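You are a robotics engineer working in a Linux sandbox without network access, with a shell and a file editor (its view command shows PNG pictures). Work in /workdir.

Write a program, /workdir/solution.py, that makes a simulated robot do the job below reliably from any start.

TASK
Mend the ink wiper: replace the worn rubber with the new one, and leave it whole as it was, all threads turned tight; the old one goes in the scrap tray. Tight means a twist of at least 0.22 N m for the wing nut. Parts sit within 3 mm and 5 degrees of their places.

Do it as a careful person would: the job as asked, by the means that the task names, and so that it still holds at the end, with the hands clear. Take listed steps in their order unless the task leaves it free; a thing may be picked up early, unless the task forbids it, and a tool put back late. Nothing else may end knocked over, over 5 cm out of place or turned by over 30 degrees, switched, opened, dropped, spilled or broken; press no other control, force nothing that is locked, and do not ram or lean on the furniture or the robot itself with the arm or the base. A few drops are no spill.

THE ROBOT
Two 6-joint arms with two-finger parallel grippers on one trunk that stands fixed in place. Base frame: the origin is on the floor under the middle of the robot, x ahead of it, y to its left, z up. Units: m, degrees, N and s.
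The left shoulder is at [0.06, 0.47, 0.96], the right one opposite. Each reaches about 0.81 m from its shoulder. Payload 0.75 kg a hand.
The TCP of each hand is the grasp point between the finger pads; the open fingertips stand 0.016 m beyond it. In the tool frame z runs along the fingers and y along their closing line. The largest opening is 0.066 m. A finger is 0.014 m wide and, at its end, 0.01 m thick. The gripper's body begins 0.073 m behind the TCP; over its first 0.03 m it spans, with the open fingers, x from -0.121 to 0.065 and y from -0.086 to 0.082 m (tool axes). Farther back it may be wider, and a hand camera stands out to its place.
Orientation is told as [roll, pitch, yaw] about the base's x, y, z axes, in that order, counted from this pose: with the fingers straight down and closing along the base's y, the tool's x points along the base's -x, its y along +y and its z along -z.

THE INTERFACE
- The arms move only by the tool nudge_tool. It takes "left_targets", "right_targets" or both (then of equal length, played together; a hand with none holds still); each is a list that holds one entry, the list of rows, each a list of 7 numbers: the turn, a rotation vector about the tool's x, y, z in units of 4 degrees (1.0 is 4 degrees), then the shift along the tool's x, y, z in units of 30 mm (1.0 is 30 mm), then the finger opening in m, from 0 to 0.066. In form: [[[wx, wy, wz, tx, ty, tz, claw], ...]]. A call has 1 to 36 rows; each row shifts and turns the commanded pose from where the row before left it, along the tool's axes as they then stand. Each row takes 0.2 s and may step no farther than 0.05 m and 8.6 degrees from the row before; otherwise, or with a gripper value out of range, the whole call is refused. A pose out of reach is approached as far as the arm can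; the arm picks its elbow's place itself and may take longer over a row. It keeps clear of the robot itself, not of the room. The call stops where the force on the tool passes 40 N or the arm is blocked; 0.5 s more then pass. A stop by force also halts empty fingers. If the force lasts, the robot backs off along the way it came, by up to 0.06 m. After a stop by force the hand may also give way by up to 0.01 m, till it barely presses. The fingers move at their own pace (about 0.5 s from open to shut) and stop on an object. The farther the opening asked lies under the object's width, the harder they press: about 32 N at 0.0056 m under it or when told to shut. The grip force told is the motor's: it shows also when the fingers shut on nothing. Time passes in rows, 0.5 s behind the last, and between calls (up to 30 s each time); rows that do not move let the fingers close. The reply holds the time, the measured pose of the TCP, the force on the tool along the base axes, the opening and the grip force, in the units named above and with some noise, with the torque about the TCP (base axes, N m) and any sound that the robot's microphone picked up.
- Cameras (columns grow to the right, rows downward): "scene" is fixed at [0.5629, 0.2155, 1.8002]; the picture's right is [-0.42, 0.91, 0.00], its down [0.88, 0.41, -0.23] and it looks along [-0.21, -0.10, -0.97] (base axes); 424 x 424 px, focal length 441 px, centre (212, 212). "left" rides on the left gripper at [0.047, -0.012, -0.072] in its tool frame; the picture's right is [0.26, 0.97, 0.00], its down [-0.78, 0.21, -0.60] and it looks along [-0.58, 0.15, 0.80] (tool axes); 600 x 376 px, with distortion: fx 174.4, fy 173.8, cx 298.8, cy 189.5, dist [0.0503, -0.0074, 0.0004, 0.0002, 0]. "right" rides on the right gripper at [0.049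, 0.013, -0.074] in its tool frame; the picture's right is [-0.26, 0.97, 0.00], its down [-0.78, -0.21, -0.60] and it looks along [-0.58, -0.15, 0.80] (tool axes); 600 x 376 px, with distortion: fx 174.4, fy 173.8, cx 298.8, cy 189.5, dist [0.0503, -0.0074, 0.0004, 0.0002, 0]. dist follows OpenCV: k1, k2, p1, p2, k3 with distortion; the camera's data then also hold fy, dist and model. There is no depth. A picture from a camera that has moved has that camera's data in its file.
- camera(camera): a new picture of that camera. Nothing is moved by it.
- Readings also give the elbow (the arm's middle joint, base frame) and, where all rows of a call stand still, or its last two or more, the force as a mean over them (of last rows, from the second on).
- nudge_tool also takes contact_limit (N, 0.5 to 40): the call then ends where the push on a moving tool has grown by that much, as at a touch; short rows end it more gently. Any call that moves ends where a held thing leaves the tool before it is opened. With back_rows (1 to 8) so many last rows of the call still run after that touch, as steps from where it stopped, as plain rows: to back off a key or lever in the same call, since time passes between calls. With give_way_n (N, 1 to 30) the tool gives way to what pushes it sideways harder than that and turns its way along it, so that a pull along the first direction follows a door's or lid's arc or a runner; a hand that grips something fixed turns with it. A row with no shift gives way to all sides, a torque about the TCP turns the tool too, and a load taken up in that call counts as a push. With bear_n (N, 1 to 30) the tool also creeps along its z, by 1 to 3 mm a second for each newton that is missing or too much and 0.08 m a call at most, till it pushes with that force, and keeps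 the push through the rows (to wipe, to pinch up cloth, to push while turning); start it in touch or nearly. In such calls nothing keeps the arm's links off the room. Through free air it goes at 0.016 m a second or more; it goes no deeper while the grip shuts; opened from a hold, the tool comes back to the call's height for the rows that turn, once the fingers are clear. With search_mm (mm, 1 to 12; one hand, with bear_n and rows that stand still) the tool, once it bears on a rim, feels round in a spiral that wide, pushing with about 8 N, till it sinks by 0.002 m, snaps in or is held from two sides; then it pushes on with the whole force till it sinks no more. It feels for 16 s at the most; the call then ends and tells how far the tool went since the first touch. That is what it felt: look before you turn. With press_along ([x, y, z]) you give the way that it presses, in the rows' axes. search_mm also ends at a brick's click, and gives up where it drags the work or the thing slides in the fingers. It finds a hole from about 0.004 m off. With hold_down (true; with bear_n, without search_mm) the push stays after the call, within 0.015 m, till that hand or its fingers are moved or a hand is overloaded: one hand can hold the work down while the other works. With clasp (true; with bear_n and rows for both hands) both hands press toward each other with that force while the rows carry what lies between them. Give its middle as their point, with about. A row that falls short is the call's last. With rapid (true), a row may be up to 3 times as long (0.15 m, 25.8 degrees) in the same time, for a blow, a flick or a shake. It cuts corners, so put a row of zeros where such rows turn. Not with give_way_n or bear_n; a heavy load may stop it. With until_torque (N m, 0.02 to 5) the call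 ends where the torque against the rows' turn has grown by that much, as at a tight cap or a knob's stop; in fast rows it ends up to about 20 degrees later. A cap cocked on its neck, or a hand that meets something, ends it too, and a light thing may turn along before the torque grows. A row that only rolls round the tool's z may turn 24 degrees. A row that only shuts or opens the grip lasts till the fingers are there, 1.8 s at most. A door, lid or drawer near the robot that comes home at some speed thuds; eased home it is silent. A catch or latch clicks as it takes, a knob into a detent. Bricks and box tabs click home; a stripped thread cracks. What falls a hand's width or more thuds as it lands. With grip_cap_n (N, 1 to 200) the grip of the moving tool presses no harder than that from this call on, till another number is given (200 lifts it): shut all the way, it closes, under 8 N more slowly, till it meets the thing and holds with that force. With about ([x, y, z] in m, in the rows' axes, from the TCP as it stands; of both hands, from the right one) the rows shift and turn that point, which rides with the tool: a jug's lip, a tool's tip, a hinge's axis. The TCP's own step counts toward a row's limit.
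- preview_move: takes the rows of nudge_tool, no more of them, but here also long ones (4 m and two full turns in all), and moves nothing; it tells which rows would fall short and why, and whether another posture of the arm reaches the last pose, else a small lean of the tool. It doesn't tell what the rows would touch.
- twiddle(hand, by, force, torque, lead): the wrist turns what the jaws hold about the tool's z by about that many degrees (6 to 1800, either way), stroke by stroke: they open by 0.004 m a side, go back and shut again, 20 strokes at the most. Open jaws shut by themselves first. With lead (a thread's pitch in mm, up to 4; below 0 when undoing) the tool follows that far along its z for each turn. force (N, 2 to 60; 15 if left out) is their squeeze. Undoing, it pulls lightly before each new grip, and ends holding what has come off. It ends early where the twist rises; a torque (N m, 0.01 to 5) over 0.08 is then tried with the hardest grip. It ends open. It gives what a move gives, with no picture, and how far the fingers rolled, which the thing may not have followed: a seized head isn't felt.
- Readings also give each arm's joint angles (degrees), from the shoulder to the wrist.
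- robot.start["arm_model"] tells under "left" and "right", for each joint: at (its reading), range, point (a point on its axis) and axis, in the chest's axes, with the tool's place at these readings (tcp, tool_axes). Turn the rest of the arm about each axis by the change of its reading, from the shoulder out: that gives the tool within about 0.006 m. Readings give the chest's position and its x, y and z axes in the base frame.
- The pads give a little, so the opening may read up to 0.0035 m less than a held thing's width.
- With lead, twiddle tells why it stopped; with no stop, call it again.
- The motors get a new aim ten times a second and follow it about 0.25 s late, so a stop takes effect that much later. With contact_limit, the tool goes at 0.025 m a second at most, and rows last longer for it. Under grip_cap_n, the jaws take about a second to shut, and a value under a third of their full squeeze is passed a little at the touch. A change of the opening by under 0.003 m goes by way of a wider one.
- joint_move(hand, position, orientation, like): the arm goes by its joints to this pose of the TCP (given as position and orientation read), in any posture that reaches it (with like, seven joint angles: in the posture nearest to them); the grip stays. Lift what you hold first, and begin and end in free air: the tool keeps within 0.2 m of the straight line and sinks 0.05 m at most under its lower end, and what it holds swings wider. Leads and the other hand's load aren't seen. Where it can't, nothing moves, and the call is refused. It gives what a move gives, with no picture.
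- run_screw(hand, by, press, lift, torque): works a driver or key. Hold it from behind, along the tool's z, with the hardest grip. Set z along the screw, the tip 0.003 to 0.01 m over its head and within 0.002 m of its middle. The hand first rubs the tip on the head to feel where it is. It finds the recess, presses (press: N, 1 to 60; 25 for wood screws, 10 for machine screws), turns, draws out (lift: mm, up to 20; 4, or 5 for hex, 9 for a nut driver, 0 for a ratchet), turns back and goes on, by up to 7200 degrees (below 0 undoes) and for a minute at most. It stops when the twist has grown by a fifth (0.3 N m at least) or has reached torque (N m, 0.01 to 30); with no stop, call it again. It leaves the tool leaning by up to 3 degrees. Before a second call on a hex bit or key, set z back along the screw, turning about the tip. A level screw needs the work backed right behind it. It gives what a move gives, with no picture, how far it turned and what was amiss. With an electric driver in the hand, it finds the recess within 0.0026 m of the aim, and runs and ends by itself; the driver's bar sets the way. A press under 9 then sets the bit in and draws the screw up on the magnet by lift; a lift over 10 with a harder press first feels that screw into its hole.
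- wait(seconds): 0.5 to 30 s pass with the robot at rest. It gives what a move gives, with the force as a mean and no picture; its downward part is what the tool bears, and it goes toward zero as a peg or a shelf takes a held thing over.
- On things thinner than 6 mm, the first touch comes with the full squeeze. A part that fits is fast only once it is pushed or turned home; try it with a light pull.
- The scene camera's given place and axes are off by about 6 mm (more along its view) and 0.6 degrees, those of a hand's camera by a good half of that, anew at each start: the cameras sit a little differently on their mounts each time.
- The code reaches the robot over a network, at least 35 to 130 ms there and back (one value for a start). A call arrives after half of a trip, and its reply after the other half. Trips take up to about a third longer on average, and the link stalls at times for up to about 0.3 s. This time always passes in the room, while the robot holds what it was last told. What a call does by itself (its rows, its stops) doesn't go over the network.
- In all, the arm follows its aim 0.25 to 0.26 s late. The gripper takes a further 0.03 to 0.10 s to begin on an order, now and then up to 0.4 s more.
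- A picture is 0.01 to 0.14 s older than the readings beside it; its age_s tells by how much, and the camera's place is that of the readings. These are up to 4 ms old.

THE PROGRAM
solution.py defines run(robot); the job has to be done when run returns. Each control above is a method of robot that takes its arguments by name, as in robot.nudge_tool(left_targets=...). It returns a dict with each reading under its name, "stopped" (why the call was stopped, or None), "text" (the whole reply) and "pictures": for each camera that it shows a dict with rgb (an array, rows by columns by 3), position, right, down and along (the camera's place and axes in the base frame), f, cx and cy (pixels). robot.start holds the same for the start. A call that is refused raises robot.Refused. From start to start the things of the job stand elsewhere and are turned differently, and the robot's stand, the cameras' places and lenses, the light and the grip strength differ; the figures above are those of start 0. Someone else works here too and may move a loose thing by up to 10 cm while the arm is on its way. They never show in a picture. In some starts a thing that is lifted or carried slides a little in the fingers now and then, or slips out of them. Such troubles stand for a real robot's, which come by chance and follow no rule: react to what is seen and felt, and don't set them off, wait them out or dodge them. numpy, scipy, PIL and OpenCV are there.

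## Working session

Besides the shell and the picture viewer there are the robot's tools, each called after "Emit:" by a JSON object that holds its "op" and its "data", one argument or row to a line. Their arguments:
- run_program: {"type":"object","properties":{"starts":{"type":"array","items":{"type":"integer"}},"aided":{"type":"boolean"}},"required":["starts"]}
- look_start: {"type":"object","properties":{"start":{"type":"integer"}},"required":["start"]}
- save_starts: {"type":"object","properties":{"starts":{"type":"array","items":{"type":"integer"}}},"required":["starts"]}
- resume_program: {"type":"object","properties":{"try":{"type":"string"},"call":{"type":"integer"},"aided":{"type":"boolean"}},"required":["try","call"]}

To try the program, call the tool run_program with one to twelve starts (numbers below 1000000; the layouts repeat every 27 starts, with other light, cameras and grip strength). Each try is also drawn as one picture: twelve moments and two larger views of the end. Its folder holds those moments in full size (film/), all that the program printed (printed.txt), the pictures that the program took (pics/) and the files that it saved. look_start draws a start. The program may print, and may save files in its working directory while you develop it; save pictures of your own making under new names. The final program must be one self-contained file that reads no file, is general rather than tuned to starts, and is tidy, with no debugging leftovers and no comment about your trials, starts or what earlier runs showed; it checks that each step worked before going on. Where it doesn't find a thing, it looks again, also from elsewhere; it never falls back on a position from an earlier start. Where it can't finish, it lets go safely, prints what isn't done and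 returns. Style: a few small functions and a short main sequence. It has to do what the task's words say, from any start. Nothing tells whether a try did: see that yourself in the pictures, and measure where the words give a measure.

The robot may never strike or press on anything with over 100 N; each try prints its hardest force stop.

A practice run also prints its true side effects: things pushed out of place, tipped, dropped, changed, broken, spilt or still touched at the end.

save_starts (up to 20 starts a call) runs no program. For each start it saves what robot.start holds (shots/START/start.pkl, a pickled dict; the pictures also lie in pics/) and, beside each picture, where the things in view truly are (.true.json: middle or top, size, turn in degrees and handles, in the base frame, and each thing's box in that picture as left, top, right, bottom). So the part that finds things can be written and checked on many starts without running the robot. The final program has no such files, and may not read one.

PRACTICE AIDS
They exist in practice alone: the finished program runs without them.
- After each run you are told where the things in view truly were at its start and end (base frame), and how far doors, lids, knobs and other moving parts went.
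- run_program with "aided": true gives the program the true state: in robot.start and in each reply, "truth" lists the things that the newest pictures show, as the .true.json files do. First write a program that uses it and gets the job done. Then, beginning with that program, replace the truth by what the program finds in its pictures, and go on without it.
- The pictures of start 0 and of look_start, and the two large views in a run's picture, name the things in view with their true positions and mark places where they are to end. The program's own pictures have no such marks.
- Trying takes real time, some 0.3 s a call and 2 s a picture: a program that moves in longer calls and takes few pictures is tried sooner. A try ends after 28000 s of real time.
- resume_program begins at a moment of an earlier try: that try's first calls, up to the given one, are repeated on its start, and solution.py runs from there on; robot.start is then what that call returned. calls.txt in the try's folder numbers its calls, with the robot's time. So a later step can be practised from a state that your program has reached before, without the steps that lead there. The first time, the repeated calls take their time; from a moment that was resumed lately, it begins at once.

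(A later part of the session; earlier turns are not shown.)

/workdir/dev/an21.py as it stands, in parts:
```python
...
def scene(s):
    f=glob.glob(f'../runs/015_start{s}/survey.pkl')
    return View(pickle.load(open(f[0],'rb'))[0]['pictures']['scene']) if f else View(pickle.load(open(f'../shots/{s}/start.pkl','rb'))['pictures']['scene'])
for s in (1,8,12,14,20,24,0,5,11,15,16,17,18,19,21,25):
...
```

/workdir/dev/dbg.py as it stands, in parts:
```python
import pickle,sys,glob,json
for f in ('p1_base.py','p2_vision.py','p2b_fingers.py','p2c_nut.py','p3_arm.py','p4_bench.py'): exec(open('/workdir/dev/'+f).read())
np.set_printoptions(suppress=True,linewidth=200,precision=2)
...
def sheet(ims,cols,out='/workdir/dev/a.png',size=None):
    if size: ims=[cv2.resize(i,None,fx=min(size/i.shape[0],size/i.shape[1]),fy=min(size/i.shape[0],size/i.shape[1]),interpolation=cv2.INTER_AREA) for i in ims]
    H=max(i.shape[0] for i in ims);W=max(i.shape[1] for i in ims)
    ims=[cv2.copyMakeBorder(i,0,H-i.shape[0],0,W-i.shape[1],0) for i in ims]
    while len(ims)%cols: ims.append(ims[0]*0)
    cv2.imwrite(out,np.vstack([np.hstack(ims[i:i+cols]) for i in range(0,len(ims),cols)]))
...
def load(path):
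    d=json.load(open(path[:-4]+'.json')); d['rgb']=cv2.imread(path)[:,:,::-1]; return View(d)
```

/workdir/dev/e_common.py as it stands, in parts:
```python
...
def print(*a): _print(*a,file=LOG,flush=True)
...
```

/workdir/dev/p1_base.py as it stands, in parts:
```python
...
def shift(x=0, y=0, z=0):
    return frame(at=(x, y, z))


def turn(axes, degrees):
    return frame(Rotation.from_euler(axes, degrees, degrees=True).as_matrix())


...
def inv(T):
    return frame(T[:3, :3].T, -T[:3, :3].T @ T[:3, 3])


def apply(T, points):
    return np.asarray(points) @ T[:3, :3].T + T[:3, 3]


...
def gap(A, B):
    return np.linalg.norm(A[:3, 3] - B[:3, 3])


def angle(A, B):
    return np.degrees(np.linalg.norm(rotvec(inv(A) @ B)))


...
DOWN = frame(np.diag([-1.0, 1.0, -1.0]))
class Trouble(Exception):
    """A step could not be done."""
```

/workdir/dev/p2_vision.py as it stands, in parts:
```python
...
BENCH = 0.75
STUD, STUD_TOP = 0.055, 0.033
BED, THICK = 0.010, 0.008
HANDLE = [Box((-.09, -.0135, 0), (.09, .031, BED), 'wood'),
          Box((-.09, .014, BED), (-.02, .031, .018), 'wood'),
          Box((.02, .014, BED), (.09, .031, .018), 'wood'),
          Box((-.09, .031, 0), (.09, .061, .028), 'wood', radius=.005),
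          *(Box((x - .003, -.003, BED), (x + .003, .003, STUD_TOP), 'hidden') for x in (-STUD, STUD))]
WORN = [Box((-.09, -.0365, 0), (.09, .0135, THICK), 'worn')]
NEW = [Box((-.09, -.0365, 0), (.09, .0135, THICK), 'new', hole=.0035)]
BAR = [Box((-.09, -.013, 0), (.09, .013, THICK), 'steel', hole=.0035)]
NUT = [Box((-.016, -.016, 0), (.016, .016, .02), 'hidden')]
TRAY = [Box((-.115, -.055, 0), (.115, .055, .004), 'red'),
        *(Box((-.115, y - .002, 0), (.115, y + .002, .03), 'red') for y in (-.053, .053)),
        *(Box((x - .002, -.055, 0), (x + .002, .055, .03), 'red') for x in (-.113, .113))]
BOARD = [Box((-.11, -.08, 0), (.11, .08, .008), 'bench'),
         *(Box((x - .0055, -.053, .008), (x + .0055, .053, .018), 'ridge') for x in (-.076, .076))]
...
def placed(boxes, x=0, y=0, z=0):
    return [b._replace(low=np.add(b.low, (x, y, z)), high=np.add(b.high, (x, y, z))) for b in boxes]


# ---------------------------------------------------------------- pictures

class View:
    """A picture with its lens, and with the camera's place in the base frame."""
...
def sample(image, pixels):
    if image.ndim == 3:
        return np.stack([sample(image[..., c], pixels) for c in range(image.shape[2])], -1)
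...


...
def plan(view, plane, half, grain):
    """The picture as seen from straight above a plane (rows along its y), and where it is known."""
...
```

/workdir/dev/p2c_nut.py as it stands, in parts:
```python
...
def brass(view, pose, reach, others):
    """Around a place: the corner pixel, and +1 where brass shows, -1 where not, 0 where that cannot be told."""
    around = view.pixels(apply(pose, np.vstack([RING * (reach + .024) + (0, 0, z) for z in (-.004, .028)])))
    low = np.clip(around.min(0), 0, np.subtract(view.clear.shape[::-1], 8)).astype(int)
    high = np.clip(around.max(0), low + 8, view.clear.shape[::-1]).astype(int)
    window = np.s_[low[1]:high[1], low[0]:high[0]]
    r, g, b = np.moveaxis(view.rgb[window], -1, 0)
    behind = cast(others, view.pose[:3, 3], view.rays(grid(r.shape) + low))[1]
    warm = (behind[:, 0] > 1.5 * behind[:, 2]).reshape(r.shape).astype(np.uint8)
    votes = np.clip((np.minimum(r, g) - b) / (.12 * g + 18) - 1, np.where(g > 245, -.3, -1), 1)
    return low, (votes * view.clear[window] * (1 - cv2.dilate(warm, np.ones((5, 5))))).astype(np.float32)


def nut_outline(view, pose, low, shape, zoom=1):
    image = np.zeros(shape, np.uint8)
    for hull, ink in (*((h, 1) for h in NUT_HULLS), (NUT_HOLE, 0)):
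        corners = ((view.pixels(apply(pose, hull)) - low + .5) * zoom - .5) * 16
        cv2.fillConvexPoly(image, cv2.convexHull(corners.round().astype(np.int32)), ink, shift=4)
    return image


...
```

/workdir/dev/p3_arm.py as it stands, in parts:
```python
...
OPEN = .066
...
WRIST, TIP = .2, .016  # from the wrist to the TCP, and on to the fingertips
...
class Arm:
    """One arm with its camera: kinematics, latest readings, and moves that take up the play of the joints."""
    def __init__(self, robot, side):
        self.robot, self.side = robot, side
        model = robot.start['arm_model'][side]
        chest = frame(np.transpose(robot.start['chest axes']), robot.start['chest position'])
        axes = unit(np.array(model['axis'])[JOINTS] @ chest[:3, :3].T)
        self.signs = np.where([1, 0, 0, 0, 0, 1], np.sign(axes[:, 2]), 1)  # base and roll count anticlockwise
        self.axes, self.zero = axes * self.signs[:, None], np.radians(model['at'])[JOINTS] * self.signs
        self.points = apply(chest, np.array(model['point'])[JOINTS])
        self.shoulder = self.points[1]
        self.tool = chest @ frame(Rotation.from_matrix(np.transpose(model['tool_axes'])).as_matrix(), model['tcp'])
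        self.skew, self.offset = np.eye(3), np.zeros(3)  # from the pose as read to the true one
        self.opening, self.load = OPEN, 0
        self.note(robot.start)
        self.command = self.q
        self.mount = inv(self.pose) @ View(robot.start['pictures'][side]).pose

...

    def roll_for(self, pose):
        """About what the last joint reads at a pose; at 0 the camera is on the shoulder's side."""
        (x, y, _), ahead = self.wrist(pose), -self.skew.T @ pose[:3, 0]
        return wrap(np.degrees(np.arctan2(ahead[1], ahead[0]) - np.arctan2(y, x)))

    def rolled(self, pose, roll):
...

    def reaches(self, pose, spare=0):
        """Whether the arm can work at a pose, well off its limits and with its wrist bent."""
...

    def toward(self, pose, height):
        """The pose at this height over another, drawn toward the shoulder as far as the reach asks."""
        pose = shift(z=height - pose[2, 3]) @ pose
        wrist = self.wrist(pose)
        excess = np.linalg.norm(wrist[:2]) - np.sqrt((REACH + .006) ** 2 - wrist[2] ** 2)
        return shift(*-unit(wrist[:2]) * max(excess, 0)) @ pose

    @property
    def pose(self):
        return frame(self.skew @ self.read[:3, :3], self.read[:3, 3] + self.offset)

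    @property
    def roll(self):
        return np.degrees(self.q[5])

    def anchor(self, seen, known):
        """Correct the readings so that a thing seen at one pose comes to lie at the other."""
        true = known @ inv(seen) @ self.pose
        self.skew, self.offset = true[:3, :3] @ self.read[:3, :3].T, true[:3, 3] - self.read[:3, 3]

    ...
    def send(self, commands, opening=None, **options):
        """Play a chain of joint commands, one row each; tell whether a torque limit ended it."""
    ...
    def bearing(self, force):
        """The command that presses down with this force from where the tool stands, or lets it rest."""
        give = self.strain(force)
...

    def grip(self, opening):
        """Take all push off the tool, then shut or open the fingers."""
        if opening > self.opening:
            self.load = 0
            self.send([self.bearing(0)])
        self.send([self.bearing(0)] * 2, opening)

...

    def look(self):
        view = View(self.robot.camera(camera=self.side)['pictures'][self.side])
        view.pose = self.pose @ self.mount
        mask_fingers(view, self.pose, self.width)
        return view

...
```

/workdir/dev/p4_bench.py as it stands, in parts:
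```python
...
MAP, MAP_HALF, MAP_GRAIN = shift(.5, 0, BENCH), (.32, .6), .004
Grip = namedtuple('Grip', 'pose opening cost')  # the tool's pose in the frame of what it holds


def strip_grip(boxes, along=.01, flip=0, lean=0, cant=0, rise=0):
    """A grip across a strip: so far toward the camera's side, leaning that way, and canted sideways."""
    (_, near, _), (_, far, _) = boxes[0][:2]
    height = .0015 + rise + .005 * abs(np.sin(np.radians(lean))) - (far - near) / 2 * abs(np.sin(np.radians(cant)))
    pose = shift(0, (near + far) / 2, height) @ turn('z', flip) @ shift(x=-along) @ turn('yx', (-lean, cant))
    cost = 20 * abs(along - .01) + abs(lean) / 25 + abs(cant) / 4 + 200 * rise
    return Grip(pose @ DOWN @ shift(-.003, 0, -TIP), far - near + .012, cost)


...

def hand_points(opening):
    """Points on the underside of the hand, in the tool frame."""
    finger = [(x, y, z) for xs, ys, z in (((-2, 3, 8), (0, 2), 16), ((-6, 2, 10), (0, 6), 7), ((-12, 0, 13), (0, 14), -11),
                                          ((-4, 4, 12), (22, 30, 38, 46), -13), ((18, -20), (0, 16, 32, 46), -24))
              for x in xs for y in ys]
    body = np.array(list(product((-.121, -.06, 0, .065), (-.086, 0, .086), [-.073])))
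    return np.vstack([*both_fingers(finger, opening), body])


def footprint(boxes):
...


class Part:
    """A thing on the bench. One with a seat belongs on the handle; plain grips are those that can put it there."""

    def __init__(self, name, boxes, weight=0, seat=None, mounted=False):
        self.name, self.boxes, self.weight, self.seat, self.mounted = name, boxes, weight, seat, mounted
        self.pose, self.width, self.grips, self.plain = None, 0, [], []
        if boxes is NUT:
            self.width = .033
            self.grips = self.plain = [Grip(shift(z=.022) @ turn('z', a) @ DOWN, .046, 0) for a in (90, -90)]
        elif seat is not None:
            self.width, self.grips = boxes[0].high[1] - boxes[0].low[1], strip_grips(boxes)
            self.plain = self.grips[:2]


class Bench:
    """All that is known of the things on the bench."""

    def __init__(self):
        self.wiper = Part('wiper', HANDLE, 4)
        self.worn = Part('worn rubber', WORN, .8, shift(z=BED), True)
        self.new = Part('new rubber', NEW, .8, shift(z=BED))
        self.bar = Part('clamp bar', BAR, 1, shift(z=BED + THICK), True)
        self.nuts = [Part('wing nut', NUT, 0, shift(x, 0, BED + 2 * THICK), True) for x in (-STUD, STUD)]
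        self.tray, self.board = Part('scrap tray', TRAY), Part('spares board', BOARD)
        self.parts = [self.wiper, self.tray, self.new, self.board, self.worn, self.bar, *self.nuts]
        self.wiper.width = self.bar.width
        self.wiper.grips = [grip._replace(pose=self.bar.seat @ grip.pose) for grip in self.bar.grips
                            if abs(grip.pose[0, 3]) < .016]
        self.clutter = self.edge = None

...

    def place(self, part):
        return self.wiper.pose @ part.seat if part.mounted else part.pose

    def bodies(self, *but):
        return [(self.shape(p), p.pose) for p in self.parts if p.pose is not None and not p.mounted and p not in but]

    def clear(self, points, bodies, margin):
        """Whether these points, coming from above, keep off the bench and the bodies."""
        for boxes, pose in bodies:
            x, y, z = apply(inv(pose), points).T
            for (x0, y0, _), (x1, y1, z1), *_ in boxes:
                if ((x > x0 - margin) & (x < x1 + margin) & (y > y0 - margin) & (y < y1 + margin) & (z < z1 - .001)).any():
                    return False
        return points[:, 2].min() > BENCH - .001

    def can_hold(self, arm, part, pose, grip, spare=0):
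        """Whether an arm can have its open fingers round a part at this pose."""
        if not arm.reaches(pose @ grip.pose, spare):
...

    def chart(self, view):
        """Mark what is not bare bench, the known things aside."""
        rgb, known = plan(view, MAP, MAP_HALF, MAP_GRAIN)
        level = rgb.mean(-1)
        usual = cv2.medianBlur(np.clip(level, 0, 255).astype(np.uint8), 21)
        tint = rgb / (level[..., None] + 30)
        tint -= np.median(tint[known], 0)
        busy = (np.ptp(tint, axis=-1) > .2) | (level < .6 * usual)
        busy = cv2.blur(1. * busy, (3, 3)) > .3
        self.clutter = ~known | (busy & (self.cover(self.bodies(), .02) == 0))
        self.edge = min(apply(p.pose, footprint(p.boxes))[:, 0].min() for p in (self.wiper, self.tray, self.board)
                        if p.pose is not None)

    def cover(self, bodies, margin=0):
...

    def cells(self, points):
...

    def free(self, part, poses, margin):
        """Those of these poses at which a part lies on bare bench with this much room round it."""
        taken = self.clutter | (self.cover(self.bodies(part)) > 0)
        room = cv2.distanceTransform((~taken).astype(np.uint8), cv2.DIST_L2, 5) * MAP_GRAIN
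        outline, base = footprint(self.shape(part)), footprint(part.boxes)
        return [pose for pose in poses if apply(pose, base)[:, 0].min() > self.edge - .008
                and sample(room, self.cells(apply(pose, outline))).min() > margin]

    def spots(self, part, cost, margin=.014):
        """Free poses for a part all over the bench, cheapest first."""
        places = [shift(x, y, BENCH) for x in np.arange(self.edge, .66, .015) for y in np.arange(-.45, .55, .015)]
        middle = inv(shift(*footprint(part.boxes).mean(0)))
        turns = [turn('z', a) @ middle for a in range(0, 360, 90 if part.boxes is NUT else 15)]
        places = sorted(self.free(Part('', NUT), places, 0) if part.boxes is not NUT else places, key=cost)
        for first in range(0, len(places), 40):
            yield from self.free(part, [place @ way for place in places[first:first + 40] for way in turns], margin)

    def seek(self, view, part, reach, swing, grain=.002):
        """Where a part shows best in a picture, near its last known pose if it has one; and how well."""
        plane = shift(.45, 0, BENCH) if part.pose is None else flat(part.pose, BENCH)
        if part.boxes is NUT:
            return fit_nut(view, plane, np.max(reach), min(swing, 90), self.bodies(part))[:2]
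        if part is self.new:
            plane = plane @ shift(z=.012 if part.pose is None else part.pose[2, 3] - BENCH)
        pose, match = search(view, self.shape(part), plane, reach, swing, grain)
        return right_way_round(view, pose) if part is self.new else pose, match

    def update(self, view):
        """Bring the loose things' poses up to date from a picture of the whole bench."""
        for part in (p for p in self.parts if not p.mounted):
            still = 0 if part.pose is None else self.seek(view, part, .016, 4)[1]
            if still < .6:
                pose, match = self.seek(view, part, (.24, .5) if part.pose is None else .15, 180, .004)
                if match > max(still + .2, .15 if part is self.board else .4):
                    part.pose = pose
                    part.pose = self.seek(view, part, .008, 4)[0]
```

```bash
cd /workdir/dev; python - <<'E'
s=open('p3_arm.py').read()
a,b=s.index("    def grip(self, opening):"),s.index("    def look(self):")
s=s[:a]+'''    def press(self, force):
        self.send([self.bearing(force)] * (2 if force else 1))

    def grip(self, opening):
        """Take all push off the tool, then shut or open the fingers."""
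        self.load, self.held = 0, None
        self.press(0)
        self.send([self.command], opening)

    def spin(self, roll, opening, pace=22, **options):
        """Set the fingers, then roll the last joint to this angle; tell whether a torque limit ended that."""
        rolls = np.linspace(self.command[5], np.radians(roll), int(abs(roll - self.roll) / (pace - 1)) + 2)
        return self.send([np.r_[self.command[:5], r] for r in rolls], opening, **options)

'''+s[b:]
s=s.replace("self.opening, self.load = OPEN, 0","self.opening, self.load, self.held, self.anchored = OPEN, 0, None, False")
s=s.replace('''    def roll_for(self''','''    @property
    def aside(self):
        return shift(.26, .52 * np.sign(self.shoulder[1]), 1.02) @ turn('z', 20 * np.sign(self.shoulder[1])) @ DOWN

    def roll_for(self''')
open('p3_arm.py','w').write(s)

s=open('p2c_nut.py').read()
a,b=s.index("    warm = (behind"),s.index("def nut_outline")
s=s[:a]+'''    wood, orange = (cv2.dilate(1. * (behind[:, 0] > k * behind[:, 2]).reshape(r.shape), np.ones((5, 5))) for k in (1.5, 4))
    votes = np.clip((np.minimum(r, g) - b) / (.12 * g + 18) - 1 - wood, np.where(g > 245, -.3, -1), 1)
    return low, (votes * view.clear[window] * (1 - wood / 2) * (1 - orange)).astype(np.float32)


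'''+s[b:]
open('p2c_nut.py','w').write(s)

s=open('p4_bench.py').read()
s=s.replace("Grip = namedtuple('Grip', 'pose opening cost')","Grip = namedtuple('Grip', 'pose width cost')")
a,b=s.index("def strip_grip("),s.index("def hand_points")
s=s[:a]+'''def strip_grip(box, along, flip, lean, cant, rise):
    """A grip across a strip: so far toward the camera's side, leaning that way, and canted sideways."""
    (_, near, bottom), (_, far, _) = box[:2]
    height = .0015 + rise + .005 * abs(np.sin(np.radians(lean))) - (far - near) / 2 * abs(np.sin(np.radians(cant)))
    pose = shift(0, (near + far) / 2, bottom + height) @ turn('z', flip) @ shift(x=-along) @ turn('yx', (-lean, cant))
    cost = 20 * abs(along - .01) + abs(lean) / 25 + abs(cant) / 4 + 200 * rise
    return Grip(pose @ DOWN @ shift(-.003, 0, -TIP), far - near, cost)


def strip_grips(box, places=(.01, -.005, .025, -.02, .04, -.035, .055, -.05)):
    choices = product(places, (0, 180), (0, 10, 20, 28, -12), (0, 7, -7, 14, -14), (0, .003))
    return sorted((strip_grip(box, *choice) for choice in choices), key=lambda grip: grip.cost)


NUT_GRIPS = [Grip(shift(z=.015) @ turn('z', flip) @ turn('y', -lean) @ shift(z=.007) @ DOWN, .033, lean / 25)
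             for lean in (0, 14, 28) for flip in (90, -90)]
HANDLE_GRIPS = strip_grips(HANDLE[3]._replace(low=(-.09, .031, BED + .001)), (.01, -.005))
WHOLE_GRIPS = strip_grips(placed(BAR, z=BED + THICK)[0], (.01, -.005))
SLACK = .012  # how much wider than a thing the fingers open round it


'''+s[b:]
a,b=s.index("class Part:"),s.index("    def place(self")
s=s[:a]+'''class Part:
    """A thing on the bench. One with a seat belongs on the handle, and its first two grips can put it there."""

    def __init__(self, name, boxes, weight=0, seat=None, mounted=False):
        self.name, self.boxes, self.weight, self.seat, self.mounted = name, boxes, weight, seat, mounted
        self.grips = [] if seat is None else NUT_GRIPS if boxes is NUT else strip_grips(boxes[0])
        self.pose = None


class Bench:
    """All that is known of the things on the bench."""

    def __init__(self):
        self.wiper = Part('wiper', HANDLE, 4)
        self.worn = Part('worn rubber', WORN, .8, shift(z=BED), True)
        self.new = Part('new rubber', NEW, .8, shift(z=BED))
        self.bar = Part('clamp bar', BAR, 1, shift(z=BED + THICK), True)
        self.nuts = [Part('wing nut', NUT, 0, shift(x, 0, SEATED), True) for x in (-STUD, STUD)]
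        self.tray, self.board = Part('scrap tray', TRAY), Part('spares board', BOARD)
        self.parts = [self.wiper, self.tray, self.new, self.board, self.worn, self.bar, *self.nuts]
        self.clutter, self.edge = None, np.inf

    def shape(self, part, *but):
        """A thing's boxes; the wiper's are those of the handle with all that is on it."""
        on_it = [p for p in self.parts if p.mounted and part is self.wiper and p not in but]
        return part.boxes + [box for p in on_it for box in placed(p.boxes, *p.seat[:3, 3])]

'''+s[b:]
a,b=s.index("    def bodies(self"),s.index("    def chart(self")
s=s[:a]+'''    def bodies(self, *but):
        return [(self.shape(p, *but), p.pose) for p in self.parts if not (p.pose is None or p.mounted or p in but)]

    def can_hold(self, arm, part, pose, grip, spare=0):
        """Whether an arm can have its open fingers round a part at this pose."""
        tool = pose @ grip.pose
        if not arm.reaches(tool, spare) or (part is not self.wiper and abs(tool[2, 1]) > abs(pose[2, 1]) + .02):
            return False
        points, host = apply(tool, hand_points(grip.width + SLACK)), pose if part is self.wiper else self.wiper.pose
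        margins = (.001, .001) if gap(pose, host) < .03 else (.005, .004)
        return (points[:, 2].min() > BENCH - .004 and keeps_off(points, self.shape(self.wiper, part), host, *margins)
                and all(keeps_off(points, *body, .005, .004) for body in self.bodies(part, self.wiper)))

'''+s[b:]
s=s.replace('''class Part:''','''def keeps_off(points, boxes, pose, margin, depth):
    """Whether points that come from above stay this far beside a body, or else sink into it by less than a depth."""
    x, y, z = apply(inv(pose), points).T
    return not any(((x > x0 - margin) & (x < x1 + margin) & (y > y0 - margin) & (y < y1 + margin) & (z < z1 - depth)).any()
                   for (x0, y0, _), (x1, y1, z1), *_ in boxes)


class Part:''')
s=s.replace('''        self.edge = min(apply(p.pose, footprint(p.boxes))[:, 0].min() for p in (self.wiper, self.tray, self.board)
                        if p.pose is not None)''','''        self.edge = min(self.edge, *(apply(p.pose, footprint(p.boxes))[:, 0].min()
                                     for p in (self.wiper, self.tray, self.board) if p.pose is not None))''')
a,b=s.index("    def spots(self"),s.index("    def seek(self")
s=s[:a]+'''    def spots(self, part, cost):
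        """Free poses for a part all over the bench, by the cost of their places."""
        places = sorted(product(np.arange(self.edge, .66, .015), np.arange(-.45, .55, .015), [BENCH]), key=cost)
        middle = inv(shift(*footprint(part.boxes).mean(0)))
        turns = [turn('z', a) @ middle for a in range(0, 360, 90 if part.boxes is NUT else 15)]
        return self.free(part, (shift(*place) @ way for place in places for way in turns), .012)

'''+s[b:]
s=s.replace('''        return [pose for pose in poses if apply(pose, base)[:, 0].min() > self.edge - .008
                and sample(room, self.cells(apply(pose, outline))).min() > margin]''','''        return (pose for pose in poses if apply(pose, base)[:, 0].min() > self.edge - .008
                and sample(room, self.cells(apply(pose, outline))).min() > margin)''')
s=s.replace('''    def update(self, view):
        """Bring the loose things' poses up to date from a picture of the whole bench."""
        for part in (p for p in self.parts if not p.mounted):''','''    def update(self, view, parts):
        """Bring these things' poses up to date from a picture of the whole bench."""
        for part in parts:''')
open('p4_bench.py','w').write(s)
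s=open('p2_vision.py').read()
s=s.replace("BED, THICK = 0.010, 0.008\n","BED, THICK = 0.010, 0.008\nSEATED, FREE, PITCH = 0.026, 0.032, 0.001  # a nut's height when tight and when off its thread\n")
open('p2_vision.py','w').write(s)
E
cat > p5_plan.py <<'E'
# ---------------------------------------------------------------- choosing arms, grips and places

Leg = namedtuple('Leg', 'arm grip goal')


def serves(arm, wiper, spare):
    """Whether an arm can turn both nuts of a wiper at this pose."""
    return all(arm.reaches(arm.rolled(wiper @ shift(x, 0, .03) @ DOWN, 0), spare) for x in (-STUD, STUD))


def direct(bench, arms, part, goals, grips):
    """The first arm, grip and goal by which a part gets from where it is to one of these goals."""
    takes = [(arm, grip) for grip in grips for arm in arms if bench.can_hold(arm, part, bench.place(part), grip)]
    legs = (Leg(arm, grip, goal) for goal in (goals if takes else ()) for arm, grip in takes)
    return next((leg for leg in legs if bench.can_hold(leg.arm, part, leg.goal, leg.grip)), None)


def relay(bench, arms, part, goals, grips):
    """A leg to a free spot from where one of these grips takes a part on to a goal."""
    here = bench.place(part)
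    takes = [(arm, grip) for grip in part.grips for arm in arms if bench.can_hold(arm, part, here, grip)]
    gives = [(arm, grip) for grip in grips for arm in arms if any(bench.can_hold(arm, part, g, grip) for g in goals)]
    if not takes or not gives:
        raise Trouble(f'no grip gets the {part.name} on its way')
    shoulders = [takes[0][0].shoulder, gives[0][0].shoulder]

    def cost(place):
        return max(np.linalg.norm(place - s) for s in shoulders) + .3 * np.linalg.norm(place - here[:3, 3])

    for most in (1, 2, np.inf):
        for spot in bench.spots(part, cost):
            if any(bench.can_hold(arm, part, spot, grip, .008) for arm, grip in gives if grip.cost <= most):
                for arm, grip in takes:
                    if grip.cost <= takes[0][1].cost + most and bench.can_hold(arm, part, shift(z=.005) @ spot, grip):
                        return Leg(arm, grip, spot)
    raise Trouble(f'there is no room to pass the {part.name} on')


def parking(bench, arm, part, grips):
    """A free spot near the wiper, on this arm's side, where it can take a part up again for the wiper."""
    def cost(place):
        return np.linalg.norm(place - bench.wiper.pose[:3, 3]) - .6 * place[1] * np.sign(arm.shoulder[1])

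    for spot in bench.spots(part, cost):
        if all(any(bench.can_hold(arm, part, spot, grip, .012) for grip in some) for some in (grips, part.grips[:2])):
            return spot
    raise Trouble(f'there is no room to put the {part.name} down')


def wiper_leg(bench, arms, around, fits):
    """A short move of the wiper to the free pose nearest to a given one that an arm finds fit."""
    steps = np.arange(-.12, .121, .01)
    changes = sorted(product(steps, steps, range(-24, 25, 8)), key=lambda c: np.hypot(c[0], c[1]) + abs(c[2]) / 900)
    grips = HANDLE_GRIPS + (WHOLE_GRIPS if all(nut.mounted for nut in bench.nuts) else [])
    grips = sorted(grips, key=lambda grip: grip.cost)
    takes = [(arm, grip) for grip in grips for arm in arms if bench.can_hold(arm, bench.wiper, bench.wiper.pose, grip)]
    for goal in bench.free(bench.wiper, (shift(x, y) @ around @ turn('z', a) for x, y, a in changes), .012):
        fit = [arm for arm in arms if fits(arm, goal)]
        for arm, grip in takes:
            if arm in fit and bench.can_hold(arm, bench.wiper, goal, grip):
                return Leg(arm, grip, goal)
    raise Trouble('the wiper cannot be brought to a fit place')
E
sed -i "s/'p4_bench.py'/'p4_bench.py','p5_plan.py'/" dbg.py
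cat > an22.py <<'E'
exec(open('dbg.py').read())
import time
LAY=pickle.load(open('lay.pkl','rb')); ims=[]
def tpose(t,dy=0,dz=0,a=0): return shift(*t['centre'][:2],BENCH)@turn('z',t['yaw']+a)@shift(y=dy)
class R: pass
def gs(g): return f'{g.cost:.1f}'
for s in map(int,sys.argv[1:]) if sys.argv[1:] else range(27):
    r=R(); r.start=pickle.load(open(f'../shots/{s}/start.pkl','rb')); arms=[Arm(r,k) for k in ('left','right')]
    f=glob.glob(f'../runs/015_start{s}/survey.pkl')
    v=View(pickle.load(open(f[0],'rb'))[0]['pictures']['scene']) if f else View(r.start['pictures']['scene'])
    b=Bench(); L=LAY[s]; t=time.time()
    b.wiper.pose=tpose(L['clamp bar']); b.tray.pose=tpose(L['scrap tray'],a=90); b.board.pose=tpose(L['spares board']); b.new.pose=shift(z=L['new rubber']['centre'][2]-.754+.003*(L['new rubber']['tilt']>0))@tpose(L['new rubber'],dy=.0115)
    b.chart(v); rgb,_=plan(v,MAP,MAP_HALF,MAP_GRAIN); im=np.clip(rgb[:,:,::-1],0,255).astype(np.uint8).copy(); im[b.clutter]=im[b.clutter]//2+np.array([120,0,0],np.uint8)
    def draw(p,c): cv2.drawContours(im,cv2.findContours(b.cover([(b.shape(p),p.pose)]),1,1)[0],-1,c)
    out=[]
    try:
        w=[a for a in arms if serves(a,b.wiper.pose,.006)]
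        if not w:
            leg=wiper_leg(b,arms,b.wiper.pose,lambda a,g:serves(a,g,.014)); out.append(f'slide {leg.arm.side[0]} {gap(leg.goal,b.wiper.pose)*1000:.0f}mm {angle(leg.goal,b.wiper.pose):.0f}d g{gs(leg.grip)}'); b.wiper.pose=leg.goal; w=[leg.arm]
        w=w[0]; draw(b.wiper,(0,255,255))
        for p in (*b.nuts,b.bar):
            g=[g for g in p.grips[:2] if b.can_hold(w,p,b.place(p),g)]
            p.pose=parking(b,w,p,g); p.mounted=False; draw(p,(255,255,255))
        for p,goals,grips in ((b.worn,[b.tray.pose@shift(z=.01)@turn('z',a)@shift(y=.0115) for a in (0,180)],b.worn.grips),(b.new,[b.wiper.pose@b.new.seat],b.new.grips[:2])):
            for k in range(3):
                leg=direct(b,arms,p,goals,grips); done=leg is not None
                leg=leg or relay(b,arms,p,goals,grips); p.pose=leg.goal; p.mounted=False; out.append(f'{p.name[:3]} {leg.arm.side[0]} g{gs(leg.grip)}')
                if done: break
                draw(p,(0,128,255) if p is b.worn else (0,255,0))
    except Trouble as e: out.append('!! '+str(e))
    print(s,' | '.join(out),round(time.time()-t,1),flush=True)
    x=int((b.edge-.18)/.004); cv2.line(im,(x,0),(x,300),(0,255,0)); im=im[::-1].copy(); cv2.putText(im,str(s),(3,15),0,.5,(0,255,255)); ims.append(im)
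sheet(ims,9)
E
timeout 570 python an22.py
```

```text
0 slide l 57mm 0d g0.0 | wor r g1.1 | new l g0.0 1.0
1 slide r 28mm 0d g2.4 | wor r g0.0 | new l g0.0 | new r g0.0 1.1
2 slide l 73mm 0d g0.4 | wor r g0.4 | new l g0.0 1.7
3 slide l 28mm 16d g0.0 | wor r g0.4 | new l g0.0 1.0
4 slide l 32mm 0d g0.0 | !! there is no room to put the clamp bar down 3.4
5 !! the wiper cannot be brought to a fit place 1.2
6 slide l 36mm 24d g0.0 | wor r g0.8 | new l g0.0 1.2
7 slide l 41mm 0d g0.0 | !! there is no room to put the clamp bar down 1.7
8 wor r g0.0 | new l g0.0 | new r g0.0 1.1
9 !! the wiper cannot be brought to a fit place 0.7
10 !! there is no room to pass the worn rubber on 15.3
11 slide l 28mm 0d g0.0 | wor l g0.8 | wor r g0.4 | new l g0.0 1.9
12 wor r g0.0 | new r g0.7 | new r g0.0 2.2
13 slide l 28mm 0d g0.0 | wor r g1.1 | new l g0.0 0.6
14 slide l 45mm 0d g0.0 | wor r g0.4 | new l g0.0 1.1
15 slide r 42mm 0d g0.0 | wor r g0.0 | new l g0.0 | new r g0.0 1.3
16 slide r 41mm 0d g2.4 | wor r g0.0 | !! there is no room to pass the new rubber on 9.6
17 slide l 41mm 8d g0.0 | !! there is no room to pass the worn rubber on 15.2
18 wor r g0.0 | new r g1.1 | new r g0.0 4.2
19 wor r g1.1 | new l g0.0 0.6
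20 wor r g0.8 | new l g0.0 0.4
21 slide r 71mm 0d g0.4 | wor r g0.0 | !! there is no room to pass the new rubber on 8.3
22 slide l 73mm 8d g0.0 | wor r g0.4 | new l g0.0 1.8
23 wor r g0.0 | !! there is no room to pass the new rubber on 8.8
24 slide l 30mm 24d g0.0 | wor l g0.0 | wor r g0.0 | new l g0.0 2.2
25 slide l 67mm 0d g0.0 | !! there is no room to pass the worn rubber on 13.2
26 slide r 28mm 0d g0.0 | wor r g0.0 | !! there is no room to pass the new rubber on 11.0
```

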